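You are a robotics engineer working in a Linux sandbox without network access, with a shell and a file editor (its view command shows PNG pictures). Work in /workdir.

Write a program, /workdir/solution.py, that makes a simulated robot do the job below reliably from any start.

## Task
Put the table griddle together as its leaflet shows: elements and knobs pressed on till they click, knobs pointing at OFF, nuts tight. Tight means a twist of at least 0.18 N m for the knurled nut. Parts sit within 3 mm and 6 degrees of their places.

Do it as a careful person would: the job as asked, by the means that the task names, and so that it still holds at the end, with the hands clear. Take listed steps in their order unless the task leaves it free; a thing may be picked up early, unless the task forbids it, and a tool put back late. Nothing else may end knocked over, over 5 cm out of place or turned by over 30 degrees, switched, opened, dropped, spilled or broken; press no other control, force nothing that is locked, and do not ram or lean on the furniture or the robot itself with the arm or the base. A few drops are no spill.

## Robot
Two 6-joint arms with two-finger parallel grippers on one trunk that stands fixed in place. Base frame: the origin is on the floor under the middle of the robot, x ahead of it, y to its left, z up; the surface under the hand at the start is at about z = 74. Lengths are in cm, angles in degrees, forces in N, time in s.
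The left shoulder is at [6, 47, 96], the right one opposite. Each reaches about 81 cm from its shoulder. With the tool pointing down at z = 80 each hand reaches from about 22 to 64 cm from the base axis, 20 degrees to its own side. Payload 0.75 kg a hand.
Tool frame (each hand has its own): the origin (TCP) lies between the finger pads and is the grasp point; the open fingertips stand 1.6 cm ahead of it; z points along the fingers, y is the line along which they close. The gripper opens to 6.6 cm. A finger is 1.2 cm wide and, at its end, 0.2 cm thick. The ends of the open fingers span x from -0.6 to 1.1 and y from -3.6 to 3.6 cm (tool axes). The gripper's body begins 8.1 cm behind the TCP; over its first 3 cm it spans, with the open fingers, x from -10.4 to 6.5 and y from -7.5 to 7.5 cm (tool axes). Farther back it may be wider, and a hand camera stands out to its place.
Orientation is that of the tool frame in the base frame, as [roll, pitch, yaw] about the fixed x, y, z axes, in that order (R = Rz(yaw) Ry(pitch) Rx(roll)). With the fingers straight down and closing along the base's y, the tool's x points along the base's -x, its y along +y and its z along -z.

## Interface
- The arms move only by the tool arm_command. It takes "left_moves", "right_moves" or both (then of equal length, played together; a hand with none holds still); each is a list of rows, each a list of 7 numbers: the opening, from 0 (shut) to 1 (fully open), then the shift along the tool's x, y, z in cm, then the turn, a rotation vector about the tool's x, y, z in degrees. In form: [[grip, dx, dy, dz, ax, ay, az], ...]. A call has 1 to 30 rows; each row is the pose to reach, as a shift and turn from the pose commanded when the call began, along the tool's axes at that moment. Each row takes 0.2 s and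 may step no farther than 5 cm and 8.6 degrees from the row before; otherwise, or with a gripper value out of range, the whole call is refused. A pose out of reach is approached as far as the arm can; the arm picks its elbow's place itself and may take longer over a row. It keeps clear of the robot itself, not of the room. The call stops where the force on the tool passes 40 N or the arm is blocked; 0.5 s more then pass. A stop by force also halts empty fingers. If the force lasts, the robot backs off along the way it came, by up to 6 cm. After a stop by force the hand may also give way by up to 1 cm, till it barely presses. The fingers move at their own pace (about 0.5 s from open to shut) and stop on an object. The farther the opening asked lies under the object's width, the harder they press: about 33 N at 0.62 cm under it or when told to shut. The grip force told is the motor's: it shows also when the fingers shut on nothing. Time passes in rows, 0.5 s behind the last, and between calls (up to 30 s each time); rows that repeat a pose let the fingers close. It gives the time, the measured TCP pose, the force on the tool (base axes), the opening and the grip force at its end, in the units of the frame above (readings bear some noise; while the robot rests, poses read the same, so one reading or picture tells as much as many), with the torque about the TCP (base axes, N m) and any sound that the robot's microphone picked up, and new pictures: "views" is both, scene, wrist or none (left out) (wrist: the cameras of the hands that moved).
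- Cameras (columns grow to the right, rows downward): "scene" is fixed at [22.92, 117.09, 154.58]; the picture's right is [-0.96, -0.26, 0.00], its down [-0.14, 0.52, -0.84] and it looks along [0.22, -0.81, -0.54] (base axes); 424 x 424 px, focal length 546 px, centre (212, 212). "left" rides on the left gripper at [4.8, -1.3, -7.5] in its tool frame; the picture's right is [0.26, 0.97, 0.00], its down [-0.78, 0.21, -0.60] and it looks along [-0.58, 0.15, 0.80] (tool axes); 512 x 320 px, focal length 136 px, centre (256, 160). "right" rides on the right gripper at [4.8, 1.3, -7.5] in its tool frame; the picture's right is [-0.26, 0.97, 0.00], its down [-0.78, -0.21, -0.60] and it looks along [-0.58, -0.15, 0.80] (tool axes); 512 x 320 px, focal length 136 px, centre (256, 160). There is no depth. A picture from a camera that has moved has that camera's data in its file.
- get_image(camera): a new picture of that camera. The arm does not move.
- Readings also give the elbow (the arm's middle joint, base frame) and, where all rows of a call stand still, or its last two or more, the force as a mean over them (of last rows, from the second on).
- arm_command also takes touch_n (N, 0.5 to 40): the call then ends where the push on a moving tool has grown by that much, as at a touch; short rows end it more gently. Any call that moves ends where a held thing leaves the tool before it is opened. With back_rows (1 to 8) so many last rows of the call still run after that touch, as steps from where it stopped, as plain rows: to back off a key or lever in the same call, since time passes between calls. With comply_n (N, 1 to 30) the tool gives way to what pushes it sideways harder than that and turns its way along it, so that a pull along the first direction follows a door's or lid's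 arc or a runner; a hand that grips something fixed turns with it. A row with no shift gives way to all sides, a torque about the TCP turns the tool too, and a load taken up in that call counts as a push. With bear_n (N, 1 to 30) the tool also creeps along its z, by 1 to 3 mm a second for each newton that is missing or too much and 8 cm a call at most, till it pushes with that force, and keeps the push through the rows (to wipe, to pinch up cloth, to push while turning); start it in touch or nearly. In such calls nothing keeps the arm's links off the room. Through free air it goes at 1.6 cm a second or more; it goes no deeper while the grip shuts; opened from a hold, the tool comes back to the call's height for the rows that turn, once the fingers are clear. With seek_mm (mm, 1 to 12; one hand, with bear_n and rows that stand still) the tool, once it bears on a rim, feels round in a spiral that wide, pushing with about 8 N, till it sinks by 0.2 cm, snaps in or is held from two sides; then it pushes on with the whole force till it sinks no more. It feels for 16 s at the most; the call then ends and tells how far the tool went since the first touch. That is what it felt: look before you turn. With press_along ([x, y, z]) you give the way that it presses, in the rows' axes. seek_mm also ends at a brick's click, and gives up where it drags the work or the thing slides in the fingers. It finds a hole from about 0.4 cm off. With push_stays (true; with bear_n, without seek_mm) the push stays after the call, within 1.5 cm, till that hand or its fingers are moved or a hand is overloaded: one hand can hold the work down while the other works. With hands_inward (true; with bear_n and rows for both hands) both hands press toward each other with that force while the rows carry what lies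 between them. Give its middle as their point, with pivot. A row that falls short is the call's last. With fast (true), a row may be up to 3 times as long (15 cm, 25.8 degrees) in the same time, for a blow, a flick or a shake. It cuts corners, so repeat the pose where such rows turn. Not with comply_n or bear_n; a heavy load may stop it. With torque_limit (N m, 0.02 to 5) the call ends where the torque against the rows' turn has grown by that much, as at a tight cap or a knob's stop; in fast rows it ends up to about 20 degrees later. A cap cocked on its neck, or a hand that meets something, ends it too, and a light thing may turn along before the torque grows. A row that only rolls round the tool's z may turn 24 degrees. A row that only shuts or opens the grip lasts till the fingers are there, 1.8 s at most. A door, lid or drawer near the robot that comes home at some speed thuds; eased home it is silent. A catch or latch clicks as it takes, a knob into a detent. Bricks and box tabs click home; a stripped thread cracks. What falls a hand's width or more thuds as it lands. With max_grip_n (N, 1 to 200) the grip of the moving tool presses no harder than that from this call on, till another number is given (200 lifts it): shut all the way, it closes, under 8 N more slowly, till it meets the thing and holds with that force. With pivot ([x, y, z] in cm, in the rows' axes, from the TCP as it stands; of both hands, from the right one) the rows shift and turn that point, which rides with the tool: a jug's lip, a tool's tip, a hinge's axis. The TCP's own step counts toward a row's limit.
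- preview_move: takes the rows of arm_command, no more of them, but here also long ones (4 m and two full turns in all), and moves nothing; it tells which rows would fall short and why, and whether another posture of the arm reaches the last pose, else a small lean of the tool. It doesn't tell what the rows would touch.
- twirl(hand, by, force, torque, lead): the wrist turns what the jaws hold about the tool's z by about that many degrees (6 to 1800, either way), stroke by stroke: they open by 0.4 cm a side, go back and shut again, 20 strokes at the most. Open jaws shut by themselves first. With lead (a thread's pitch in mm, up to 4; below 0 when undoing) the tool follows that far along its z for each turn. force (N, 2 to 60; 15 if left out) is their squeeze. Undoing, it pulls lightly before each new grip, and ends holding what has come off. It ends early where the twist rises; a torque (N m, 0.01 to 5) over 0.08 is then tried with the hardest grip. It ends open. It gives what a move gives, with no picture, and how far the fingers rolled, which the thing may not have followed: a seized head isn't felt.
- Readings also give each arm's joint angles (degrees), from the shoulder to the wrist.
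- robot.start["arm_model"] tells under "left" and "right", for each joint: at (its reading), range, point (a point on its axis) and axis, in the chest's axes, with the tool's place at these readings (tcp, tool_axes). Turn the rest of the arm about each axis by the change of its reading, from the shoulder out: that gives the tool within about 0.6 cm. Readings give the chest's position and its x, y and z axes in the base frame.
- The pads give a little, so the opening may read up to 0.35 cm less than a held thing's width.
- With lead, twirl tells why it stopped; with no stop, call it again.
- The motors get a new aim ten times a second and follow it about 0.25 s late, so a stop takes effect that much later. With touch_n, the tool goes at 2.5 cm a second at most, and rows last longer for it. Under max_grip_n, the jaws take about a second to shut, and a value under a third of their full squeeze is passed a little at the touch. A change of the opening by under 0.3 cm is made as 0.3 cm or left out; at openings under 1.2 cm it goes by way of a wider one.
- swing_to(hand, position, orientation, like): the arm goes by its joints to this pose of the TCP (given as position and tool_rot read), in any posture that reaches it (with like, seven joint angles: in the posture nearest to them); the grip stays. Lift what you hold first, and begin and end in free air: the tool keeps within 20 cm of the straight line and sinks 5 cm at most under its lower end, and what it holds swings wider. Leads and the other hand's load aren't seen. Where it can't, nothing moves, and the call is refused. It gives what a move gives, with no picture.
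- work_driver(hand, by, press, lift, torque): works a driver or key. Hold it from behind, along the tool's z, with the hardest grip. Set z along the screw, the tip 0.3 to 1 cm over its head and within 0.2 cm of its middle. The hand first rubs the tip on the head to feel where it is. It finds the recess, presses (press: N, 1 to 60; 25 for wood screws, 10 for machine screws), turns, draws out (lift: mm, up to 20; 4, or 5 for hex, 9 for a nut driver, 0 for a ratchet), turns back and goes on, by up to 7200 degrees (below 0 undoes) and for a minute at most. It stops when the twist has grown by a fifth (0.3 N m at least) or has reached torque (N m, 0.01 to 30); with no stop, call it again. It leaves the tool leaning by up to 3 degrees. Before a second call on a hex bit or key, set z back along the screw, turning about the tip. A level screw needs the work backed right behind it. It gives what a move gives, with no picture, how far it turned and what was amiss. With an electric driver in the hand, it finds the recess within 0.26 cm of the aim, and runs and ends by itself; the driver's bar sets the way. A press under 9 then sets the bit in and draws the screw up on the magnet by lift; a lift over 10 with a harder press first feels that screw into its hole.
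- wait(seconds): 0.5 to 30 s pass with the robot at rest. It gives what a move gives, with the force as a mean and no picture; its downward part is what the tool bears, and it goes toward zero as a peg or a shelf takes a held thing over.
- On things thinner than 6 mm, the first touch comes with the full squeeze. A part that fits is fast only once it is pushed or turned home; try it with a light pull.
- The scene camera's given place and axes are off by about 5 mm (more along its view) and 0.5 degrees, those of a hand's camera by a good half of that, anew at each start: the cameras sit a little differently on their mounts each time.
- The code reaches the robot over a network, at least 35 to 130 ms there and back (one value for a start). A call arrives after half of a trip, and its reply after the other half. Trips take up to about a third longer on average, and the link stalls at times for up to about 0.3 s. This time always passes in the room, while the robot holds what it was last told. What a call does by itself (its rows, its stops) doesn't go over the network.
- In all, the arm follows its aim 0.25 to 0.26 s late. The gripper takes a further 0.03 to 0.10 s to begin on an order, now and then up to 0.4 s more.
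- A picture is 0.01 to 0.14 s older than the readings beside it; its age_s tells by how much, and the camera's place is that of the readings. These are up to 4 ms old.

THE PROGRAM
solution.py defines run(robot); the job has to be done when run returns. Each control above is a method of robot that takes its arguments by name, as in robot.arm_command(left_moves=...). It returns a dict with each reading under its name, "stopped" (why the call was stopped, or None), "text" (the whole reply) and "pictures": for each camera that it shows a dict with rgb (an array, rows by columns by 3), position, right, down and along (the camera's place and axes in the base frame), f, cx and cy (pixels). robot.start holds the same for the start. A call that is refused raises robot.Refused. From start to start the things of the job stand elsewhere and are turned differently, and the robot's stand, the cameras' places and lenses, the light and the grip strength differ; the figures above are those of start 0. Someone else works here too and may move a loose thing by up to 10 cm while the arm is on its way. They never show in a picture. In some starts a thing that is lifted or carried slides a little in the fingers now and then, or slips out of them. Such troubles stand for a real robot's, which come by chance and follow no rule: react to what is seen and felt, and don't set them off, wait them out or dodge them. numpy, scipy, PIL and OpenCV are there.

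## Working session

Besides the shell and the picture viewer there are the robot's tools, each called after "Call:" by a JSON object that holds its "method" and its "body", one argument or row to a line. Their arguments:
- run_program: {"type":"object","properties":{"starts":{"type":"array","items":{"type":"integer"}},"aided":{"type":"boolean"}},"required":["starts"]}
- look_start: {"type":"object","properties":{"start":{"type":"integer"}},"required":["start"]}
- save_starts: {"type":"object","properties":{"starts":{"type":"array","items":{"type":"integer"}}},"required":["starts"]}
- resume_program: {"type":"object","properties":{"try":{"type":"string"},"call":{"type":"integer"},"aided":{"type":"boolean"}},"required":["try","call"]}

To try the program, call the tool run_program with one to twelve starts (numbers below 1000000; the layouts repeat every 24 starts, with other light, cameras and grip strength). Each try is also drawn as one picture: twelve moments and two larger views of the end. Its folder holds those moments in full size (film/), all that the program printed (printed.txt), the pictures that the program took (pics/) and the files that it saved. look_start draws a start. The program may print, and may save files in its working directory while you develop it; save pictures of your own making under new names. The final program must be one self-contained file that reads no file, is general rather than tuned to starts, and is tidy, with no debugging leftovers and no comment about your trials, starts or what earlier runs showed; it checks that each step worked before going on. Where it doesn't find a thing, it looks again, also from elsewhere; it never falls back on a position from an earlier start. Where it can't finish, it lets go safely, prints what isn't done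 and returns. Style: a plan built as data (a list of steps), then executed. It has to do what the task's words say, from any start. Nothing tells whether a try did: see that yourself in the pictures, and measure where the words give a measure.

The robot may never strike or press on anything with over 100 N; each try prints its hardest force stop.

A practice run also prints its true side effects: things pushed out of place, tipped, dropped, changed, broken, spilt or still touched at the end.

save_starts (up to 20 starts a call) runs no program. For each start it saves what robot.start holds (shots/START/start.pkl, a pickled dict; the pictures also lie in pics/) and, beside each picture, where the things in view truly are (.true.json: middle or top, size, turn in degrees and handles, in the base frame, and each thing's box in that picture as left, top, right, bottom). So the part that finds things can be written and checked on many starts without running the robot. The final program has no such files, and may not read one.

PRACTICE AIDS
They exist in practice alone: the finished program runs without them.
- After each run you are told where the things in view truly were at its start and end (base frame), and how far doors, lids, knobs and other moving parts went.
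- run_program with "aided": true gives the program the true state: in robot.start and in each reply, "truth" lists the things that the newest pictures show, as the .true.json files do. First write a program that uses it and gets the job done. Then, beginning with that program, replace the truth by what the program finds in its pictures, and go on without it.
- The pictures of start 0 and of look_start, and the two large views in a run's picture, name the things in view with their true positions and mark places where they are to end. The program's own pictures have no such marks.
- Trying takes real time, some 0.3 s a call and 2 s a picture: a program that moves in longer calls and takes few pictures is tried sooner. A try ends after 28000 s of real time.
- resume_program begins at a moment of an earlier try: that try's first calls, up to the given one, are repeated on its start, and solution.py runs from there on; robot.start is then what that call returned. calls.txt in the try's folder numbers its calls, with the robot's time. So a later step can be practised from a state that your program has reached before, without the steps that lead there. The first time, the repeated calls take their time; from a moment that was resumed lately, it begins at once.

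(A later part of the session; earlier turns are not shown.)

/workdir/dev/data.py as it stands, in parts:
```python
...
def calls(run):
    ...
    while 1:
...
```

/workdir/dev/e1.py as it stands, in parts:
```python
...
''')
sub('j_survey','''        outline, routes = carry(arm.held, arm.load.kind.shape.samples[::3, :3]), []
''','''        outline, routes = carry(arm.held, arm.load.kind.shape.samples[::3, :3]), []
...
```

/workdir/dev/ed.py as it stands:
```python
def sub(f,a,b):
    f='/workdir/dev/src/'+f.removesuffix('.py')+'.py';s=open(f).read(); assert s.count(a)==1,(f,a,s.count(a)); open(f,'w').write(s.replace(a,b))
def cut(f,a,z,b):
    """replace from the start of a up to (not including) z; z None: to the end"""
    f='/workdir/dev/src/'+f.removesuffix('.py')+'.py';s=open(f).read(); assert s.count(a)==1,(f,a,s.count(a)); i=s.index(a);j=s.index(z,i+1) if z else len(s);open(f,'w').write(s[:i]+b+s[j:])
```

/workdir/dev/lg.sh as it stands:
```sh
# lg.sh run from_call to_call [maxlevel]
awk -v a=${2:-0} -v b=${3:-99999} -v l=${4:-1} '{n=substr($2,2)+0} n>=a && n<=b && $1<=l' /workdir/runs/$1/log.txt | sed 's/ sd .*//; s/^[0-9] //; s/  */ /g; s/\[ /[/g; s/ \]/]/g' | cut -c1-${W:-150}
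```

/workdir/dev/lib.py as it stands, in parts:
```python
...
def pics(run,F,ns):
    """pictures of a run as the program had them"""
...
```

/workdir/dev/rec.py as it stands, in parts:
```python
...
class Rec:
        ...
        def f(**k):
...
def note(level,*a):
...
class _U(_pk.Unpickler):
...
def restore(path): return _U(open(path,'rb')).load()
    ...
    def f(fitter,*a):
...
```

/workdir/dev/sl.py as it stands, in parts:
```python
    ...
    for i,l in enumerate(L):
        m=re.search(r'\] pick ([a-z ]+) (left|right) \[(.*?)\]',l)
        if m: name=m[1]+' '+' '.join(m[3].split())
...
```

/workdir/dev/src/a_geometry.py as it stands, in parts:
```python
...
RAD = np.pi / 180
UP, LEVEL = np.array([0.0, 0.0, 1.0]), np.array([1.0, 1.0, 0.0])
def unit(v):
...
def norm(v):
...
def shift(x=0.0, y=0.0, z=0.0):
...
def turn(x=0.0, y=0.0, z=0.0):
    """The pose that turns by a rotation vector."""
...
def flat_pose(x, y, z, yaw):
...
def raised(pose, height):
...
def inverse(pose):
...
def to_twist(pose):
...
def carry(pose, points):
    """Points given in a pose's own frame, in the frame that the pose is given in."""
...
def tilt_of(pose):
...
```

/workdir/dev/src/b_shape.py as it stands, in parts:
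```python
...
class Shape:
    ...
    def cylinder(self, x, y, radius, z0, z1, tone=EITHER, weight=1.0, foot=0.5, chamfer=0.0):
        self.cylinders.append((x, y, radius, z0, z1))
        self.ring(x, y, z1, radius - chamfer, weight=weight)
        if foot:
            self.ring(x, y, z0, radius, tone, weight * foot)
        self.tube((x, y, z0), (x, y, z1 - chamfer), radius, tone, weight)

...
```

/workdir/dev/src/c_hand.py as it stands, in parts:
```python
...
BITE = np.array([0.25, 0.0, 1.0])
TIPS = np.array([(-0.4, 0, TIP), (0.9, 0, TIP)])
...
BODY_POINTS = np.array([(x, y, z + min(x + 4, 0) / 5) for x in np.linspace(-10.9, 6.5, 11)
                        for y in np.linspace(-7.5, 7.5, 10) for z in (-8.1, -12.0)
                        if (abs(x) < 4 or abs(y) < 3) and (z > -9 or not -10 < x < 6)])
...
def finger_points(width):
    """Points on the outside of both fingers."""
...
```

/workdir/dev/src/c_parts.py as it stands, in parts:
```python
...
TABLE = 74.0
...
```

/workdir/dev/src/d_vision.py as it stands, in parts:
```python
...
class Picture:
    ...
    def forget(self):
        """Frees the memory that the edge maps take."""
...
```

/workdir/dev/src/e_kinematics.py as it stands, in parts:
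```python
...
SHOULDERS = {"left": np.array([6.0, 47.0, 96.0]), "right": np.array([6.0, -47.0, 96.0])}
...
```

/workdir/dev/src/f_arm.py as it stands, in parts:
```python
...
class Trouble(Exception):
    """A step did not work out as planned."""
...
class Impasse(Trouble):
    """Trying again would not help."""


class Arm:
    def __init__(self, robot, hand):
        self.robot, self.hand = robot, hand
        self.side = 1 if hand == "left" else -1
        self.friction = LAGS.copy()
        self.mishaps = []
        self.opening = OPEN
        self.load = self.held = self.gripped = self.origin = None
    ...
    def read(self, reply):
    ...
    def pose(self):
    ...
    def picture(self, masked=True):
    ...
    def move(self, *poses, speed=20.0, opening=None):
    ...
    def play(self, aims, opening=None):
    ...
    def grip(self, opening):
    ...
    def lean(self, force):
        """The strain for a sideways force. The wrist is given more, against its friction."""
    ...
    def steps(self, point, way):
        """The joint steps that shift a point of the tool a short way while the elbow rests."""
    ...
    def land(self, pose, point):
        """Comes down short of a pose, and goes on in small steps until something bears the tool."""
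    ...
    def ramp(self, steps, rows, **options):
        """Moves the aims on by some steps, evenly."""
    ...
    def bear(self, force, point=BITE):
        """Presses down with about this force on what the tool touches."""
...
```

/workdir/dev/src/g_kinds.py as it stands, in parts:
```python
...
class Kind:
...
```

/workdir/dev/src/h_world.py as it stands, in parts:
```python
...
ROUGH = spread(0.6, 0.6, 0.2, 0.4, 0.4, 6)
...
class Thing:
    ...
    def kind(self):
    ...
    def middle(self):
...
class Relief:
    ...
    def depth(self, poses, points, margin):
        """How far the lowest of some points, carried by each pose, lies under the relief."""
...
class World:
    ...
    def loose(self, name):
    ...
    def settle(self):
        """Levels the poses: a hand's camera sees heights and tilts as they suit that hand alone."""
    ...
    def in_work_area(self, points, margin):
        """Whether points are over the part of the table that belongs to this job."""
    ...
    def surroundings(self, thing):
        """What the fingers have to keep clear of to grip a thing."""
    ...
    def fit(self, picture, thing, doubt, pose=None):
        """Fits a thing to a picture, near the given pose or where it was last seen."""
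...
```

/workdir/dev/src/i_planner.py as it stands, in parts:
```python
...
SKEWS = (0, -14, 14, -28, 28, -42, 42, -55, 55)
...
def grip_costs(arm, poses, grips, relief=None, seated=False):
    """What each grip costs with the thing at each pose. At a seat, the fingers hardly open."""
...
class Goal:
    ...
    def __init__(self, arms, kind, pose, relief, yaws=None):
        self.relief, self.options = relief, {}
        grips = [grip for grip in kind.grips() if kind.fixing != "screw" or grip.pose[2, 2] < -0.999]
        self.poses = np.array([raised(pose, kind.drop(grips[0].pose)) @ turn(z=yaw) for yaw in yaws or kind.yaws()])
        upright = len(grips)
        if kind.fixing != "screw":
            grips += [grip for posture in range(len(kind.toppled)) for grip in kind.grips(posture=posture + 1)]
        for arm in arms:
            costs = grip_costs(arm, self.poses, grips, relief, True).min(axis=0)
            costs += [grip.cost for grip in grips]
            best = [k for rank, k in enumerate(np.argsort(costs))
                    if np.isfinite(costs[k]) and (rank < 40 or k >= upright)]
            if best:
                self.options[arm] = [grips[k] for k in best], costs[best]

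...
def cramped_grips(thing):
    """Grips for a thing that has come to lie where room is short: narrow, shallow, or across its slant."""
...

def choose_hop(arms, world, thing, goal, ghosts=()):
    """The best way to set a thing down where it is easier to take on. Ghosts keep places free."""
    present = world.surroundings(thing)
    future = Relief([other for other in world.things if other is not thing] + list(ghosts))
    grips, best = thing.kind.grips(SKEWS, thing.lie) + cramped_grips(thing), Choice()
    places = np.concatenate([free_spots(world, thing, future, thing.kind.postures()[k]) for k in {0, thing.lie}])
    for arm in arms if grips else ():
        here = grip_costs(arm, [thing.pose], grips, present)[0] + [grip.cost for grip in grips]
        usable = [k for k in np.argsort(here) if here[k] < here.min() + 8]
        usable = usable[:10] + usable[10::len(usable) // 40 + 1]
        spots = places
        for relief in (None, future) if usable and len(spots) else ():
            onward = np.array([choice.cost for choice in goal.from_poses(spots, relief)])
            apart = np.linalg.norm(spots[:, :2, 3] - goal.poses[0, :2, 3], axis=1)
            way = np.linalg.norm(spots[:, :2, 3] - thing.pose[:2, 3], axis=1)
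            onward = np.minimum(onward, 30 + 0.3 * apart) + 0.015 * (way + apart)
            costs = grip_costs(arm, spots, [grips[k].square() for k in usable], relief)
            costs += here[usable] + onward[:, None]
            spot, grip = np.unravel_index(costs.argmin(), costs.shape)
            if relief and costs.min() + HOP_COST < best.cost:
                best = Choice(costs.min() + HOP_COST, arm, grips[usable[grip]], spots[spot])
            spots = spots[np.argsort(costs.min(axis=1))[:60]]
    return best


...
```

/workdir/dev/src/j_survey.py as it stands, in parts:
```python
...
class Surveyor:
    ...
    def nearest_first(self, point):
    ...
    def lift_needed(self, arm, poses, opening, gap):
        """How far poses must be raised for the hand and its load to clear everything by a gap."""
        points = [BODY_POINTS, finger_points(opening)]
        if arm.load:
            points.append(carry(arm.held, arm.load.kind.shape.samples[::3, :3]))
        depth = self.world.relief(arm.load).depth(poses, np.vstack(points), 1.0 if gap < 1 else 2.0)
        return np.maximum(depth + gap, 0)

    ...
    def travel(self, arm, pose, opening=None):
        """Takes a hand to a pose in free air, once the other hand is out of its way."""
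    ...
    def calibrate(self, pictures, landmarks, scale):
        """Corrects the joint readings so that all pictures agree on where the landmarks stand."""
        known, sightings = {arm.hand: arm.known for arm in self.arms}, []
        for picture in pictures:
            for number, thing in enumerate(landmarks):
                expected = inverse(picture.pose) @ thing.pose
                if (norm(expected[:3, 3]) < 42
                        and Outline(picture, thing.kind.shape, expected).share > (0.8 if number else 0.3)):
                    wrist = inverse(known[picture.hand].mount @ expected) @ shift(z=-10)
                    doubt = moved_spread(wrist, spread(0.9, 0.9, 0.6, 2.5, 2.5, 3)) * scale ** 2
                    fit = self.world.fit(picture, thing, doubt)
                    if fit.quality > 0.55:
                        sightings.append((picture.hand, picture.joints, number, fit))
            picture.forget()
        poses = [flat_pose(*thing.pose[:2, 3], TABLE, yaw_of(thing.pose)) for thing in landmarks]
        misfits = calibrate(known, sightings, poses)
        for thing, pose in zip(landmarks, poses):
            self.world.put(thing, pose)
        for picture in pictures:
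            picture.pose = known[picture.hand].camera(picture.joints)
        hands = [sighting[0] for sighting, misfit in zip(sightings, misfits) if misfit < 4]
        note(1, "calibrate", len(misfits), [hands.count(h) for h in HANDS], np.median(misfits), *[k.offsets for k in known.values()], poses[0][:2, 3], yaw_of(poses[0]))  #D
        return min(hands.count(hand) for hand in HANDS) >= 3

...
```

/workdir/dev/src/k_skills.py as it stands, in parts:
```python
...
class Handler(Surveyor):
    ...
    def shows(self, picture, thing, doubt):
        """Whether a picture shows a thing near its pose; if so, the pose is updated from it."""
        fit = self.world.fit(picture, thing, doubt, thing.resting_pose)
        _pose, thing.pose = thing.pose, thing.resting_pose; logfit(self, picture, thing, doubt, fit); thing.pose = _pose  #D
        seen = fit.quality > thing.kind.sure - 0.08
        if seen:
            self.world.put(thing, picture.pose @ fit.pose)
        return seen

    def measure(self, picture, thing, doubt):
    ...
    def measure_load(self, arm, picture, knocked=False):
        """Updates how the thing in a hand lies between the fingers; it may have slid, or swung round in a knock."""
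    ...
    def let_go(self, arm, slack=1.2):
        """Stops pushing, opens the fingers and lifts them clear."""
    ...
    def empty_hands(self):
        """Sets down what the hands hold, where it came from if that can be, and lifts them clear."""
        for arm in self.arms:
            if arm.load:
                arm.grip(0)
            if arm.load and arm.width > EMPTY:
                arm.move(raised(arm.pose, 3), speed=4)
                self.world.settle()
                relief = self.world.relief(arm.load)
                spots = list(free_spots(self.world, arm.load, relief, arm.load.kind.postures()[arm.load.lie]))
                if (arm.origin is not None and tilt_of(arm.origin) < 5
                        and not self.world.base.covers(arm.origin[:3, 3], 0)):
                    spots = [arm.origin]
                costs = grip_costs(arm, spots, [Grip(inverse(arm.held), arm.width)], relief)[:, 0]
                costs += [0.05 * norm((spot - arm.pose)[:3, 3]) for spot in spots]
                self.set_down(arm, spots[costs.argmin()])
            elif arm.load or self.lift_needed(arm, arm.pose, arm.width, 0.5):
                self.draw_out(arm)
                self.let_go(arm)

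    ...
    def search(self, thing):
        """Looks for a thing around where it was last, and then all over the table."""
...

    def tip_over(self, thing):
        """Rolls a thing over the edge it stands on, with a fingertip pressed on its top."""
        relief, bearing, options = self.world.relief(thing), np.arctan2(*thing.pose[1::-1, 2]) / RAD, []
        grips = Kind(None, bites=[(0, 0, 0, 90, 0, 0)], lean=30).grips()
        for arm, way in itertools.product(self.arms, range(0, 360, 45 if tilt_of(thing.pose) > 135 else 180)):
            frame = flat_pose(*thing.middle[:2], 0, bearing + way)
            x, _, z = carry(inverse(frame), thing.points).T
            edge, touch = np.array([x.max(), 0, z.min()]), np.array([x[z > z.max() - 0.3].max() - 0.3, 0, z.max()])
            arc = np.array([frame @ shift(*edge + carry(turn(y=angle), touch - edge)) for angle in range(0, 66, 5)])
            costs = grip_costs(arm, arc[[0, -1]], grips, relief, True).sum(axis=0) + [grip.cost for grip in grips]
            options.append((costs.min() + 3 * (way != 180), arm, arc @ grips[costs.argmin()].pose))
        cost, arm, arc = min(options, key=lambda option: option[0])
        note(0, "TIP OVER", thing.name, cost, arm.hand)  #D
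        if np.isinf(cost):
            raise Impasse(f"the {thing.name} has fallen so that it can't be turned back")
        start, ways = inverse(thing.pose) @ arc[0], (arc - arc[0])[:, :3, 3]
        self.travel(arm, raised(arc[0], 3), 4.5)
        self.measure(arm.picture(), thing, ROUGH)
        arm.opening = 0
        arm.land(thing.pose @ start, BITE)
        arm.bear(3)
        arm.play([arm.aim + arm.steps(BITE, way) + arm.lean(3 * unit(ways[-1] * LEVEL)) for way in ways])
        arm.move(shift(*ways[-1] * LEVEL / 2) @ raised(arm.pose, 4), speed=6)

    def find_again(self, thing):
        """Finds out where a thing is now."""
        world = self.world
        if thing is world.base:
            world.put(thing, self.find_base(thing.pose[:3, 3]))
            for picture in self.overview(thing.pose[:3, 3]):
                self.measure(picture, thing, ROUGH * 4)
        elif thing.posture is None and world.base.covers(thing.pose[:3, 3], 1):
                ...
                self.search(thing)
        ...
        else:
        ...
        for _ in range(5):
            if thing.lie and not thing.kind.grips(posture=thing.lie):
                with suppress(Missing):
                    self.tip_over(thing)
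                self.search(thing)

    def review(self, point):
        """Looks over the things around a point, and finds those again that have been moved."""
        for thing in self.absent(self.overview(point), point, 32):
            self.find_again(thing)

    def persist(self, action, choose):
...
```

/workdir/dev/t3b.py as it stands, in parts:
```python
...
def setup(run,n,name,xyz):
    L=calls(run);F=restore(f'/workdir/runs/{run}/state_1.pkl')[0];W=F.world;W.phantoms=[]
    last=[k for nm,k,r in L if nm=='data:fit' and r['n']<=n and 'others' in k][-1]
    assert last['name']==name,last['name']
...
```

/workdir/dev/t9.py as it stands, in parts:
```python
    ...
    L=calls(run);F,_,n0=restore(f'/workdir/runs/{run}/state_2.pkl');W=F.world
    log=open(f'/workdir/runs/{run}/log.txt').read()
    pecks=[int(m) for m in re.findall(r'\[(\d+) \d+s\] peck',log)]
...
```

```bash
cd /workdir/dev; cat > t12.py <<'E'
"""re-run measure_load offline: t12.py kind run..."""
from lib import *
import re,sys,types
LOGLEVEL=-1
want=sys.argv[1]
for run in sys.argv[2:]:
    L=calls(run);F,_,n0=restore(f'/workdir/runs/{run}/state_1.pkl');W=F.world
    log=open(f'/workdir/runs/{run}/log.txt').read().split('\n');seqs=[];cur=None
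    for l in log:
        m=re.match(r'\d \[(\d+) ',l)
        if not m: continue
        n=int(m[1]);p=re.search(r'\] pick ([a-z ]+) (left|right)',l)
        if p: name=p[1]
        if '] gripped' in l and want in name: cur=[];seqs.append((name,cur));kn=False
        if '] peck' in l: kn=True
        if cur is not None and f'measure {name} ' in l: cur.append((n,kn))
        if re.search(r'\] (landed|sink|TROUBLE|press|spin|CHECK|rub|snug)',l): cur=None
    if os.environ.get('K'): seqs=[(a,s) for a,s in seqs if any(k for n,k in s)]
    P=pics(run,F,[n for _,s in seqs for n,k in s])
    for name,s in seqs:
        arm=None;out=[]
        for n,kn in s:
            b=[k for nm,k,r in L if nm=='data:fit' and k['n']==n and k['name']==name and 'q' in k][0]
            p=P[n];p.pose=b['cam'];mount=b['mount'][b['hand']=='right']
            if arm is None: g0=mount@b['expected'];arm=types.SimpleNamespace(gripped=g0,held=g0,width=1,load=Thing(name,None,posture=None));view=np.degrees(np.arccos(unit(inverse(b['expected'])[:3,3]-(0,0,2))[2]))
            arm.pose=p.pose@inverse(mount);W.things=[Thing(x,y,posture=None) for x,y in b['others']]
            got=[];globals()['logfit']=lambda s,p,t,d,f:got.append(f);g=arm.gripped
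            F.measure_load(arm,p,kn);bite=inverse(g0)@shift(*BITE);tw=lambda h:to_twist(inverse(g0@bite)@h@bite)
            out.append('%d%s q%.2f(%.2f) %.0f(%.0f)%s'%(n,'k'*kn,got[0].quality,b['q'],tw(arm.held)[4],tw(mount@b['pose'])[4],'*'*(g is not arm.gripped)));p.forget()
        if out: print(run[:3],run[9:],name[:4],'view %.0f |'%view,' | '.join(out).replace('0.','.'))
E
cat > e.py <<'E'
from ed import *
sub('b_shape','''        self.cylinders.append((x, y, radius, z0, z1))
''','''        self.cylinders.append((x, y, radius, z0, z1 - chamfer))
        if chamfer:
            self.cylinders.append((x, y, radius - chamfer, z0, z1))
''')
E
grep -n "cylinders\|chamfer" src/*.py | grep -v b_shape; python e.py; python t12.py pin 043_start104 040_start90 037_start2 040_start92 041_start91
```

```text
src/c_parts.py:93:    shape.cylinder(0, 0, 0.78, 1.72, 3.15, foot=1, chamfer=0.12)
src/d_vision.py:262:    if shape.cylinders:
src/d_vision.py:263:        x, y, radius, z0, z1 = shape.cylinders[0]Traceback (most recent call last):
  File "/workdir/dev/t12.py", line 29, in <module>
    out.append('%d%s q%.2f(%.2f) %.0f(%.0f)%s'%(n,'k'*kn,got[0].quality,b['q'],tw(arm.held)[4],tw(mount@b['pose'])[4],'*'*(g is not arm.gripped)));p.forget()
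                                                         ~~~^^^
IndexError: list index out of range
```

```bash
cd /workdir/dev; sed -i "s/globals()\['logfit'\]=/lib.logfit=/; s/^LOGLEVEL=-1/import lib;lib.LOGLEVEL=-1/" t12.py; python t12.py pin 043_start104 040_start90 037_start2 040_start92 041_start91
```

```text
043 104 pin  view 42 | 106 q.78(.78) -0(-0) | 108 q.77(.77) -0(-0)
043 104 lock view 28 | 255 q.75(.75) 2(2) | 257 q.85(.85) 2(2)
043 104 lock view 79 | 278 q.83(.83) 3(3) | 281 q.83(.83) 3(3)
043 104 lock view 39 | 509 q.81(.81) 1(1) | 512 q.73(.73) -2(-2) | 514 q.72(.72) -1(-1)
043 104 lock view 80 | 533 q.86(.86) 3(3) | 535 q.68(.68) 4(4) | 537 q.66(.66) 3(3) | 544k q.75(.77) 3(2)* | 547k q.77(.78) 3(13) | 549k q.70(.65) 4(12)
040 90 pin  view 61 | 105 q.82(.82) -0(-0) | 107 q.81(.81) -0(-0)
040 90 lock view 28 | 151 q.81(.81) 3(3) | 153 q.78(.78) 2(2)
040 90 lock view 38 | 483 q.79(.79) 2(2) | 486 q.75(.75) -2(-2) | 488 q.73(.73) -2(-2)
040 90 lock view 56 | 505 q.83(.83) 0(0) | 507 q.75(.75) 1(1)
040 90 lock view 28 | 525 q.74(.74) 2(2) | 527 q.80(.80) -2(-2) | 529 q.77(.77) -2(-2) | 536k q.71(.61) 30(4)*
040 90 lock view 79 | 601 q.67(.67) 3(3) | 603 q.76(.76) 4(4) | 605 q.67(.67) 3(3)
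037 2 pin  view 37 | 105 q.77(.77) -0(-0)
037 2 lock view 27 | 187 q.71(.71) 1(1)
037 2 lock view 28 | 212 q.76(.76) 1(1) | 214 q.80(.80) 1(1)
037 2 pin  view 43 | 251 q.74(.74) 0(0) | 253 q.76(.76) 1(1)
037 2 lock view 114 | 480 q.57(.55) 1(1) | 482 q.61(.63) 0(1)
037 2 lock view 60 | 1496 q.74(.74) -0(-0)
037 2 lock view 59 | 1520 q.70(.70) -1(-1) | 1522 q.68(.68) -1(-1)
037 2 lock view 27 | 1540 q.84(.84) -3(-3) | 1542 q.85(.85) 1(1) | 1544 q.79(.79) -0(-0)
037 2 pin  view 42 | 2930 q.76(.76) -0(-0) | 2933 q.78(.78) -0(-0)
040 92 pin  view 50 | 103 q.83(.83) 0(0) | 105 q.77(.77) 1(1)
040 92 lock view 29 | 192 q.80(.80) 1(1) | 194 q.78(.78) 1(1)
040 92 lock view 40 | 395 q.78(.78) 2(2) | 398 q.68(.68) -1(-1) | 400 q.68(.68) -1(-1)
040 92 lock view 71 | 417 q.72(.72) -1(-1) | 420 q.77(.77) -1(-1) | 422 q.76(.76) -2(-2)
040 92 pin  view 51 | 936 q.76(.76) 0(0) | 938 q.85(.85) 0(0)
041 91 lock view 115 | 160 q.65(.66) 0(1) | 162 q.79(.79) 0(1)
041 91 pin  view 56 | 207 q.76(.76) 0(0) | 209 q.76(.76) 0(0)
041 91 lock view 54 | 1104 q.84(.84) 1(1) | 1106 q.85(.85) 1(1) | 1108 q.82(.82) 1(1) | 1111k q.79(.79) 3(3) | 1113k q.78(.78) -1(-1) | 1118k q.79(.79) -1(-1) | 1121k q.81(.81) -1(-1)
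041 91 lock view 79 | 1137 q.78(.78) 2(2) | 1140 q.69(.69) 1(1) | 1142 q.58(.58) 2(2)
```

```bash
cd /workdir/dev; cat sl.py; python sl.py 2>&1 | tail -60 | cut -c1-150
```

```text
import glob,re
for f in sorted(glob.glob('/workdir/runs/*/log.txt')):
    t=open(f).read()
    if 'BENCH' in t: continue
    name=None;L=t.split('\n')
    for i,l in enumerate(L):
        m=re.search(r'\] pick ([a-z ]+) (left|right) \[(.*?)\]',l)
        if m: name=m[1]+' '+' '.join(m[3].split())
        if 'TROUBLE' in l and ('left the tool' in l or 'slipped' in l):
            nxt=[x for x in L[i+1:] if 'FOUND' in x or 'STOPPED' in x][:1]
            print(f.split('/')[-2],name,re.findall(r'row \d+',l),'->',' '.join(' '.join(nxt).split()[3:])[:70],'| DONE' if 'all done' in t else '| '+' '.join(re.findall('STOPPED (.*)',t))[:50])
025_start43 ceramic rest 58.76 -22.43 73.92 ['row 8'] -> FOUND ceramic rest [ 57.6 -15.21 73.97] 0.01 | the ribbed plate was not found again
025_start43 ribbed plate 39.53 32.16 73.95 ['row 6'] -> FOUND ribbed plate [37.27 32.33 73.94] 0.01 | the ribbed plate was not found again
025_start43 ribbed plate 37.27 32.33 73.94 ['row 11'] -> STOPPED the ribbed plate was not found again | the ribbed plate was not found again
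026_start46 knurled nut 54.47 39.38 73.95 ['row 15'] -> FOUND knurled nut [33.92 10.14 80.07] 0.04 | it did not work in several tries
026_start46 knurled nut 34.8 10.1 80.14 ['row 6'] -> FOUND knurled nut [33.92 10.14 80.07] 0.04 | it did not work in several tries
026_start46 knurled nut 33.39 10.31 80.42 ['row 5'] -> FOUND knurled nut [33.92 10.14 80.07] 0.04 | it did not work in several tries
026_start46 knurled nut 32.31 10.32 80.29 ['row 5'] -> FOUND knurled nut [33.92 10.14 80.07] 0.04 | it did not work in several tries
026_start46 knurled nut 31.56 10.37 80.35 ['row 7'] -> FOUND knurled nut [33.92 10.14 80.07] 0.04 | it did not work in several tries
026_start46 knurled nut 31.47 10.32 80.24 ['row 4'] -> FOUND knurled nut [33.92 10.14 80.07] 0.04 | it did not work in several tries
026_start46 knurled nut 33.92 10.14 80.07 ['row 5'] -> STOPPED it did not work in several tries | it did not work in several tries
026_start46 knurled nut 32.69 10.16 80.33 ['row 5'] -> STOPPED it did not work in several tries | it did not work in several tries
026_start46 knurled nut 31.93 10.17 80.19 ['row 5'] -> STOPPED it did not work in several tries | it did not work in several tries
026_start46 knurled nut 31.24 10.32 80.31 ['row 5'] -> STOPPED it did not work in several tries | it did not work in several tries
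029_start48 heating element 56.7 -21.29 74. ['row 8'] -> FOUND heating element [ 57.9 -17.69 73.96] 0.01 | it did not work in several tries
029_start50 knob 26.65 36.43 74. ['row 4'] ->  | 
030_start49 heating element 34.46 -26.97 74. ['row 6'] -> FOUND heating element [ 34.56 -26.98 73.96] 0.03 | DONE
030_start59 side handle 37.36 44.18 74. ['row 7'] -> FOUND side handle [37.7 45.08 74.08] 0.04 | the base was not found
031_start53 heating element 31.68 -33.96 74. ['row 8'] -> FOUND heating element [ 37.11 -32.13 74.04] 0.03 | the arm stopped (stopped in row 1 (left h
031_start53 heating element 37.11 -32.13 74. ['row 4'] -> FOUND heating element [ 37.39 -31.29 74.03] 0.02 | the arm stopped (stopped in row 1 (left h
031_start53 knob 52.88 30.4 74. ['row 4'] -> STOPPED the arm stopped (stopped in row 1 (left hand): the held thing  | the arm stopped (stopped in row 
031_start53 knob 52.88 30.4 74. ['row 2'] -> STOPPED the arm stopped (stopped in row 1 (left hand): the held thing  | the arm stopped (stopped in row 
031_start53 knob 52.88 30.4 74. ['row 4'] -> STOPPED the arm stopped (stopped in row 1 (left hand): the held thing  | the arm stopped (stopped in row 
031_start53 knob 52.88 30.4 74. ['row 4'] -> STOPPED the arm stopped (stopped in row 1 (left hand): the held thing  | the arm stopped (stopped in row 
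031_start53 knob 52.88 30.4 74. ['row 4'] -> STOPPED the arm stopped (stopped in row 1 (left hand): the held thing  | the arm stopped (stopped in row 
031_start53 knob 52.88 30.4 74. ['row 2'] -> STOPPED the arm stopped (stopped in row 1 (left hand): the held thing  | the arm stopped (stopped in row 
031_start54 knob 58.95 40.03 74. ['row 4'] ->  | DONE
031_start56 knob 66.17 29.14 74. ['row 4'] -> STOPPED the arm stopped (stopped in row 3 (left hand): the held thing  | the arm stopped (stopped in row
031_start56 knob 66.17 29.14 74. ['row 4'] -> STOPPED the arm stopped (stopped in row 3 (left hand): the held thing  | the arm stopped (stopped in row
032_start58 knurled nut 67.29 39.14 74. ['row 8'] -> FOUND knurled nut [65.28 33.77 74.01] 0.02 | DONE
033_start65 knurled nut 64.83 35.36 74. ['row 7'] -> FOUND knurled nut [65.83 35.36 73.99] 0.02 | row 1 steps farther than a row can; nothing moved
034_start75 short guard 47.74 -48.92 74.6 ['row 7'] -> FOUND rack [ 40.03 -46.68 74.11] 0.07 | DONE
035_start67 side handle 36.38 44.64 74. ['row 23'] -> FOUND side handle [37.97 8.15 76.26] 0.03 | no grip takes the side handle to its place
038_start79 heating element 54.09 -22.11 74. ['row 15'] -> FOUND heating element [51.16 -7.44 79.86] 0.7 slanted | DONE
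038_start79 side handle 36.88 41.48 74. ['row 6'] -> FOUND side handle [36.95 41.45 74.03] 0.03 | DONE
040_start91 heating element 53.24 -19.93 74. ['row 7'] -> FOUND heating element [ 53.48 -20.04 74.05] 0.01 | no grip takes the knob to its place
040_start91 knob 31.25 22.13 74. ['row 11'] -> FOUND knob [40.07 12.85 76.23] 0.03 | no grip takes the knob to its place
043_start102 heating element 49.37 -27.05 74. ['row 7'] -> FOUND heating element [ 49.54 -27.06 73.98] 0.04 | DONE
043_start103 lock pin 40.64 -4.35 74. ['row 9'] -> FOUND lock pin [38.09 -3.08 74.75] 89.93 | the lock pin was not found again
043_start103 lock pin 38.1 -3.08 74.78 ['row 11'] -> FOUND lock pin [42.92 14.14 77.69] 177.95 slanted | the lock pin was not found again
043_start109 lock pin 27.38 -19.09 74. ['row 14'] -> FOUND lock pin [ 49.38 -15.2 74.86] 90.01 | it did not work in several tries
043_start109 lock pin 73.7 -25.4 74.78 ['row 11'] -> FOUND lock pin [ 59.82 -31.44 77.26] 179.98 | it did not work in several tries
043_start109 knurled nut 40.99 -8.27 79.8 ['row 7'] -> FOUND at once knurled nut [40.84 -8.32 79.85] 0.93 | it did not work in several tries
043_start109 long guard 53.13 -36.2 74.6 ['row 8'] -> FOUND rack [ 52.64 -38.01 74.22] 0.11 | it did not work in several tries
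```

```bash
cd /workdir/dev; cp -r src src_bak6; cat > e.py <<'E'
from ed import *
sub('j_survey','''        """How far poses must be raised for the hand and its load to clear everything by a gap."""
        points = [BODY_POINTS, finger_points(opening)]
''','''        """How far poses must be raised for the hand and its load to clear everything by a gap.

        A gap of 1 cm or more leaves the fingers free to shut, too.
        """
        points = [BODY_POINTS, finger_points(opening), finger_points(opening if gap < 1 else 0)]
''')
sub('k_skills','''self.lift_needed(arm, arm.pose, arm.width, 0.5):''','''self.lift_needed(arm, arm.pose, arm.width, 1.0):''')
sub('k_skills','''        seen = fit.quality > thing.kind.sure - 0.08
''','''        seen = fit.quality > (0.38 if thing.kind.bites and fit.surprise < 1.8 else thing.kind.sure - 0.08)
''')
sub('i_planner','''            costs += [grip.cost for grip in grips]
            best =''','''            costs += [grip.cost + 6 * (k >= upright) for k, grip in enumerate(grips)]
            best =''')
sub('f_arm','''    """Trying again would not help."""
''','''    """Trying again would not help."""


class Ungrippable(Impasse):
    """No grip gets at a thing where it lies."""

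    def __init__(self, thing):
        super().__init__(f"no grip takes the {thing.name} from where it lies")
        self.thing = thing
''')
cut('k_skills','''    def tip_over(self''','''    def find_again''','''    def touch(self, thing, strokes, yaws, lean):
        """Sets the shut fingers on a thing, at the start of the easiest of some strokes; returns arm and stroke."""
        relief, options = self.world.relief(thing), []
        grips = Kind(None, bites=[(0, 0, 0, yaw, 0, 0) for yaw in yaws], lean=lean).grips()
        for arm, (cost, poses) in itertools.product(self.arms, strokes):
            costs = grip_costs(arm, poses[[0, -1]], grips, relief, True).sum(axis=0) + [grip.cost for grip in grips]
            options.append((cost + costs.min(), arm, poses @ grips[costs.argmin()].pose))
        cost, arm, poses = min(options, key=lambda option: option[0])
        note(0, "TOUCH", thing.name, cost, arm.hand, poses[0, :3, 3], poses[-1, :3, 3], 180 - tilt_of(poses[0]))  #D
        if np.isinf(cost):
            raise Impasse(f"the {thing.name} lies so that the fingers don't get at it")
        start = inverse(thing.pose) @ poses[0]
        self.travel(arm, raised(poses[0], 3), 4.5)
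        self.measure(arm.picture(), thing, ROUGH)
        arm.opening = 0
        arm.land(thing.pose @ start, BITE)
        return arm, (poses - poses[0])[:, :3, 3]

    def tip_over(self, thing):
        """Rolls a thing over the edge it stands on, with a fingertip pressed on its top."""
        bearing, arcs = np.arctan2(*thing.pose[1::-1, 2]) / RAD, []
        for way in range(0, 360, 45 if tilt_of(thing.pose) > 135 else 180):
            frame = flat_pose(*thing.middle[:2], 0, bearing + way)
            x, _, z = carry(inverse(frame), thing.points).T
            edge, top = np.array([x.max(), 0, z.min()]), np.array([x[z > z.max() - 0.3].max() - 0.3, 0, z.max()])
            arcs.append((3 * (way != 180), frame @ [shift(*edge + carry(turn(y=angle), top - edge))
                                                    for angle in range(0, 66, 5)]))
        arm, ways = self.touch(thing, arcs, [90], 30)
        arm.bear(3)
        arm.play([arm.aim + arm.steps(BITE, way) + arm.lean(3 * unit(ways[-1] * LEVEL)) for way in ways])
        arm.move(shift(*ways[-1] * LEVEL / 2) @ raised(arm.pose, 4), speed=6)

    def rake(self, thing):
        """Draws a thing nearer and into the open, with a fingertip pressed on its top."""
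        points, relief, strokes = thing.points, self.world.surroundings(thing), []
        top, shoulder = points[points[:, 2] > points[:, 2].max() - 0.3], SHOULDERS[self.nearest_first(points[0])[0].hand]
        for way in (turn(z=angle)[:3, 0] for angle in range(0, 360, 30)):
            start, moves = top.mean(axis=0) - 0.3 * way, np.array([shift(*step * way) for step in range(1, 6)])
            hemmed = sum(relief.depth(moves, points, margin).clip(0, 1).sum() for margin in (0, 0.25, 1.0))
            astray = not self.world.in_work_area(start + 5 * way, 2.0)
            strokes.append((hemmed + 20 * astray + norm(start + 5 * way - shoulder),
                            np.array([shift(*start), shift(*start + 5 * way)])))
        arm, ways = self.touch(thing, strokes, range(0, 180, 20), 54)
        for _ in range(5):
            arm.bear(3)
            arm.ramp(arm.steps(BITE, unit(ways[-1])) + arm.lean(2 * unit(ways[-1])), 4)
        self.let_go(arm, 0)

''')
sub('k_skills','''            if thing.lie and not thing.kind.grips(posture=thing.lie):
                with suppress(Missing):
                    self.tip_over(thing)
                self.search(thing)
''','''            if thing.lie and not thing.kind.grips(posture=thing.lie):
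                remedy = self.tip_over
            elif thing.kind.bites and "guard" not in thing.name and not can_be_gripped(self.arms, world, thing):
                remedy = self.rake
            else:
                return
            with suppress(Missing):
                remedy(thing)
            self.search(thing)
''')
sub('f_arm','''

class Ungrippable(Impasse):
    """No grip gets at a thing where it lies."""

    def __init__(self, thing):
        super().__init__(f"no grip takes the {thing.name} from where it lies")
        self.thing = thing
''','')
sub('i_planner','''def choose_hop(arms''','''def can_be_gripped(arms, world, thing):
    grips, relief = thing.kind.grips(SKEWS, thing.lie) + cramped_grips(thing), world.surroundings(thing)
    return any(np.isfinite(grip_costs(arm, [thing.resting_pose], grips, relief)).any() for arm in arms)


def choose_hop(arms''')
sub('k_skills','''        """Finds out where a thing is now."""''','''        """Finds out where a thing is now, and brings it to lie so that it can be gripped."""''')
E
cat ed.py; python e.py; cat src/m_plan.py; cat build.py
```

```text
def sub(f,a,b):
    f='/workdir/dev/src/'+f.removesuffix('.py')+'.py';s=open(f).read(); assert s.count(a)==1,(f,a,s.count(a)); open(f,'w').write(s.replace(a,b))
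def cut(f,a,z,b):
    """replace from the start of a up to (not including) z; z None: to the end"""
    f='/workdir/dev/src/'+f.removesuffix('.py')+'.py';s=open(f).read(); assert s.count(a)==1,(f,a,s.count(a)); i=s.index(a);j=s.index(z,i+1) if z else len(s);open(f,'w').write(s[:i]+b+s[j:])
# --------------------------------------------------------------------------------------
# The plan: the leaflet's steps in their order, each part with its seat in the base's frame.
# --------------------------------------------------------------------------------------


def make_plan(base):
    """The steps of the job. Between its stages the base may be drawn to where room has come free."""
    left, right = sides = np.sign(base.pose[1, 0]) * np.array([1, -1])
    stages = [
        [Seat("ceramic rest", shift(side * BAY, -1.59, FLOOR)) for side in sides]
        + [Seat("heating element", shift(right * BAY, 5.155, SOCKET))],
        [Seat("heating element", shift(left * BAY, 5.155, SOCKET))],
        [Seat("ribbed plate", shift(-6.33, MIDDLE, LEDGE)), Seat("flat plate", shift(6.33, MIDDLE, LEDGE))]
        + [Seat("lock pin", shift(side * 6.32, 7.56, 4.1)) for side in sides]
        + [Seat("side handle", shift(side * STUD, MIDDLE, BRACKET)) for side in sides]
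        + [Seat("knurled nut", shift(side * STUD, MIDDLE, DECK)) for side in sides]
        + [Seat("short guard", flat_pose(side * 13.355, MIDDLE, GROOVE, 90)) for side in sides]
        + [Seat("long guard", shift(0, 9.105, GROOVE)), Seat("grease cup", shift(9.99, -7.045, WELL))]
        + [Seat("knob", shift(x, y, 5.95)) for x, y in SPINDLES]]
    plan = []
    for k, seats in enumerate(stages):
        plan.append(("draw the base within reach", Fitter.draw_base, (stages[k:],)))
        plan += [(f"fit a {seat.name}", Fitter.fit, (seat.name, seat.pose)) for seat in seats]
    return plan + [("push the base back", Fitter.return_base, ()),
                   ("put the pin block back", Fitter.return_block, ())]


def run(robot):
    robot = Rec(robot)  #D
    if "RESUME" in globals(): Fitter.__init__ = Fitter.survey = lambda *a: None  #D
    fitter = Fitter(robot)
    plan = [("the whole job", None, ())]
    fitter, done = resume(robot, RESUME) if "RESUME" in globals() else (fitter, 1)  #D
    try:
        fitter.survey()
        plan = make_plan(fitter.world.base)
        del plan[:done - 1]  #D
        while plan:
            checkpoint(fitter, 25 - len(plan))  #D
            if 25 - len(plan) == globals().get("LAST"): return  #D
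            _, action, arguments = plan[0]
            action = bench_step(action)  #D
            action(fitter, *arguments)
            plan.pop(0)
        note(0, "== all done, cpu", _time.process_time())  #D
    except Exception as trouble:
        if not isinstance(trouble, Trouble): note(0, "STOPPED by a bug", _tb.format_exc())  #D
        print(f"Stopped, because {trouble}. Not done:", "; ".join(step[0] for step in plan))
        note(0, "STOPPED", trouble)  #D
        with suppress(Trouble, robot.Refused):
            fitter.empty_hands()
    for arm in fitter.arms:
        with suppress(Trouble, robot.Refused):
            if arm.load:
                fitter.let_go(arm)
            fitter.park(arm)
"""build.py: dev build with logging; build.py final: tidy build; build.py x.py: dev build + experiment"""
import sys,glob,re
src='\n\n'.join(open(f).read() for f in sorted(glob.glob('/workdir/dev/src/[a-z]_*.py')))
if sys.argv[1:]==['final']: src=''.join(l for l in src.splitlines(True) if not l.rstrip().endswith('#D'))
else: src+='\n\n'+open('/workdir/dev/rec.py').read()+''.join('\n'+(open(a).read() if a.endswith('.py') else a+'\n') for a in sys.argv[1:])
compile(src,'s','exec');open('/workdir/solution.py','w').write(src);print(src.count('\n'),'lines')
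```

```bash
cd /workdir/dev; cat > t13.py <<'E'
from lib import *
import lib
F,_,n0=restore('/workdir/runs/043_start112/state_3.pkl');W=F.world;W.settle()
t=max(W.loose('ceramic rest'),key=lambda t:t.pose[1,3])
def stop(*a): raise Trouble('x')
F.travel=stop
for p in [(74.27,-24.43,97),(69,-21,97),(76,-22,97),(78,-24,40),(72,-10,120),(70,-2,120),(72,0,120),(68,0,90)]:
    t.pose=flat_pose(p[0],p[1],TABLE,p[2]);t0=time.time();print(p,can_be_gripped(F.arms,W,t),round(time.time()-t0,2))
    try: F.rake(t)
    except Trouble as e: print(e,round(time.time()-t0,2))
E
python t13.py; python build.py "RESUME='/workdir/runs/043_start112/state_3.pkl'" LAST=4
```

```text
(74.27, -24.43, 97) False 0.1
TOUCH ceramic rest 79.12 right [ 73.97 -24.34  76.92] [ 71.47 -28.67  76.92] 42.0
x 0.19
(69, -21, 97) True 0.06
TOUCH ceramic rest 71.91 right [ 68.9  -21.28  76.95] [ 64.57 -18.78  76.95] 36.0
x 0.14
(76, -22, 97) False 0.06
TOUCH ceramic rest inf left [ 75.04 -22.    76.8 ] [ 80.04 -22.    76.8 ] 54.0
the ceramic rest lies so that the fingers don't get at it 0.13
(78, -24, 40) False 0.06
TOUCH ceramic rest inf left [ 77.04 -24.    76.8 ] [ 82.04 -24.    76.8 ] 54.0
the ceramic rest lies so that the fingers don't get at it 0.12
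(72, -10, 120) False 0.05
TOUCH ceramic rest inf left [ 71.04 -10.    76.8 ] [ 76.04 -10.    76.8 ] 54.0
the ceramic rest lies so that the fingers don't get at it 0.12
(70, -2, 120) False 0.05
TOUCH ceramic rest inf left [69.04 -2.   76.8 ] [74.04 -2.   76.8 ] 54.0
the ceramic rest lies so that the fingers don't get at it 0.12
(72, 0, 120) False 0.06
TOUCH ceramic rest inf left [71.04  0.   76.8 ] [76.04  0.   76.8 ] 54.0
the ceramic rest lies so that the fingers don't get at it 0.14
(68, 0, 90) False 0.06
TOUCH ceramic rest inf left [67.04 -0.   76.8 ] [72.04 -0.   76.8 ] 54.0
the ceramic rest lies so that the fingers don't get at it 0.13
3087 lines
```

Call:
{"method": "resume_program", "body": {
  "try": "043_start112",
  "call": 289
}}

```text
start 112: the program ran to its end; ended at 795 s after 183 calls; force stops 0; side effects: tg pin block was pushed out of place; picture: runs/044_start112/film.png
truly, at the start (base frame, cm): griddle base middle [54.7, -5.2, 77.5], turned -90.0 degrees; long splash guard middle [46.8, -41.0, 77.7], turned 2.0 degrees; grease cup middle [41.0, -18.2, 75.4], turned -87.0 degrees; ceramic rest middle [68.9, -21.6, 74.6], turned 98.0 degrees; ribbed plate middle [39.4, 22.1, 75.3], turned 104.0 degrees; lock pin middle [35.3, 9.5, 75.5], turned -38.0 degrees; side handle middle [36.9, 34.3, 74.7], turned -86.0 degrees; short splash guard middle [39.2, -44.5, 77.7], turned 2.0 degrees; ceramic rest middle [69.1, -31.1, 74.6], turned -166.0 degrees; flat plate middle [54.8, 22.0, 75.3], turned -89.0 degrees; lock pin middle [37.3, -4.1, 75.5], turned -119.0 degrees; side handle middle [48.5, 33.4, 74.7], turned -91.0 degrees; short splash guard middle [54.6, -43.9, 77.7], turned 2.0 degrees; heating element middle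 [37.4, -29.7, 74.7], turned -83.0 degrees; knurled nut middle [62.0, 33.5, 74.6], turned 119.0 degrees; heating element middle [50.1, -30.1, 74.7], turned -164.0 degrees
truly, at the end (base frame, cm): griddle base middle [39.2, -6.4, 77.5], turned -91.0 degrees; long splash guard middle [46.8, -41.0, 77.7], turned 2.0 degrees; grease cup middle [58.5, -32.8, 75.4], turned -104.0 degrees; ceramic rest middle [75.0, -25.6, 74.6], turned 98.0 degrees; ribbed plate middle [39.4, 22.1, 75.3], turned 104.0 degrees; lock pin middle [31.2, 13.2, 75.5], turned -70.0 degrees; side handle middle [36.9, 34.3, 74.7], turned -86.0 degrees; short splash guard middle [39.2, -44.5, 77.7], turned 2.0 degrees; ceramic rest middle [37.7, -0.1, 76.8], turned -91.0 degrees; flat plate middle [54.8, 22.0, 75.3], turned -89.0 degrees; lock pin middle [42.9, -34.6, 75.5], turned -102.0 degrees; side handle middle [48.5, 33.4, 74.7], turned -91.0 degrees; short splash guard middle [54.6, -43.9, 77.7], turned 2.0 degrees; heating element middle [37.4, -29.7, 74.7], turned -83.0 degrees; knurled nut middle [62.0, 33.5, 74.6], turned 119.0 degrees; heating element middle [50.1, -30.1, 74.7], turned -164.0 degrees
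Trying again: the ceramic rest is not seen where it should be
Stopped, because no grip takes the ceramic rest to its place. Not done: fit a ceramic rest; fit a heating element; draw the base within reach; fit a heating element; draw the base within reach; fit a ribbed plate; fit a flat plate; fit a lock pin; fit a lock pin; fit a side handle; fit a side handle; fit a knurled nut; fit a knurled nut; fit a short guard; fit a short guard; fit a long guard; fit a grease cup; fit a knob; fit a knob; fit a knob; push the base back; put the pin block back
```

```bash
cd /workdir/dev; W=150 sh lg.sh 044_start112 0 2000 0; W=150 sh lg.sh 044_start112 303 325 3 | grep -v candid; RAW=1 C=156,50,356,210 S=2 N=4 python show.py 044_start112 299 305 333 339 367 373 401 470; python - <<'E'
from lib import *
F,_,_=restore('/workdir/runs/043_start112/state_3.pkl');a=F.arms[1]
for n,k,r in calls('044_start112'):
    if n=='arm_command' and 305<r['n']<327: a.read(r);print(r['n'],carry(a.pose,BITE),round(carry(a.pose,TIPS)[:,2].min(),2),round(180-tilt_of(a.pose)),a.force,a.width)
E
```

```text
[289 0s] == step 3 cpu 0.87
[289 0s] pick ceramic rest right [69.26 -20.9 74.] lean 42.0 skew [28.1 0. 31.21] opening 5.16 [13.53 65.78 46.82 43.69 44.07 -67.78]
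[291 497s] TROUBLE the ceramic rest is not seen where it should be
[303 520s] FOUND ceramic rest [74.26 -24.42 73.86] 0.04 
[303 520s] TOUCH ceramic rest 81.87 right [73.87 -24.35 76.73] [71.37 -28.68 76.73] 48.0
[332 570s] FOUND ceramic rest [74.73 -24.62 73.83] 0.06 
[332 570s] TOUCH ceramic rest 83.36 right [74.45 -24.96 76.7] [70.12 -22.46 76.7] 48.0
[368 625s] FOUND ceramic rest [74.94 -24.39 73.83] 0.05 
[368 625s] TOUCH ceramic rest 83.92 right [74.65 -24.74 76.7] [70.32 -22.24 76.7] 48.0
[406 683s] FOUND ceramic rest [75.34 -24.22 73.82] 0.05 
[406 683s] TOUCH ceramic rest 87.13 right [74.8 -24.11 76.69] [74.8 -29.11 76.69] 48.0
[442 738s] FOUND ceramic rest [75.33 -24.22 73.82] 0.04 
[442 738s] TOUCH ceramic rest 87.05 right [74.79 -24.11 76.69] [74.79 -29.11 76.69] 48.0
[471 788s] FOUND ceramic rest [75.39 -24.69 73.85] 0.06 
[471 788s] STOPPED no grip takes the ceramic rest to its place
[303 520s] examine [(0.76, 74.3, -24.4, 74.4, 0), (0.72, 74.8, -24.5, 74.3, 54), (0.41, 74.8, -24.4, 74.5, 90), (0.76, 74.7, -24.5, 74.4, 127)]
[303 520s] FOUND ceramic rest [74.26 -24.42 73.86] 0.04 
[303 520s] TOUCH ceramic rest 81.87 right [73.87 -24.35 76.73] [71.37 -28.68 76.73] 48.0
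[305 527s] measure ceramic rest q 0.8 share 1.0 surprise 1.04 [0.1 -0.03 -0.2 0.07 0.04 0.09]
[306 530s] approach [0.01 0.05 -0.12 -0.22 -0.32 0.1] lag [-0.21 0.47 0.71 0.52 0.41 -0.33] F [-4.9 -1.6 2.1]
[307 531s] land 0.1 -0.04 [-2.5 -1.5 2.3]
306 [ 74.39 -24.31  76.28] 75.43 48 [-4.9 -1.6  2.1] 0.0
307 [ 74.43 -24.29  76.33] 75.48 48 [-2.5 -1.5  2.3] 0.0
308 [ 74.25 -24.15  76.09] 75.24 48 [ 0.5 -0.9  1.4] 0.0
309 [ 73.82 -24.82  75.94] 75.09 45 [5.4 2.7 4.9] 0.0
310 [ 73.8  -24.85  75.96] 75.11 44 [-4.9 -1.4  7. ] 0.0
311 [ 73.5  -27.02  75.27] 74.43 41 [-0.7 -0.3  1.3] 0.0
312 [ 73.27 -27.    74.76] 73.92 40 [-4.2 -0.5  2.4] 0.0
313 [ 72.83 -27.33  74.75] 73.92 38 [10.2  4.5  3.1] 0.0
314 [ 72.77 -27.36  74.76] 73.93 38 [-6.2 -2.4  5.4] 0.0
315 [ 72.46 -27.56  74.77] 73.94 36 [2.2 3.9 6.3] 0.0
316 [ 72.43 -27.62  74.76] 73.94 36 [-7.2 -2.   5.6] 0.0
317 [ 72.03 -27.91  74.72] 73.9 34 [5.4 4.2 4.7] 0.0
318 [ 72.   -27.96  74.72] 73.9 34 [-4.1 -0.8  0.1] 0.0
319 [ 72.01 -27.96  74.75] 73.93 34 [-2.8 -1.3 -1.5] 0.0
320 [ 72.13 -27.88  76.84] 76.03 34 [ 6.5  1.  -3.6] 0.0
321 [ 70.53 -28.13  88.63] 87.96 24 [5.6 0.5 1.7] 1.3
323 [ 67.67 -26.7   87.71] 86.88 35 [ 9.1  2.5 -1. ] 1.3
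325 [ 69.05 -24.04  88.83] 88.16 24 [-8.6 -2.3 -0.7] 1.3
```

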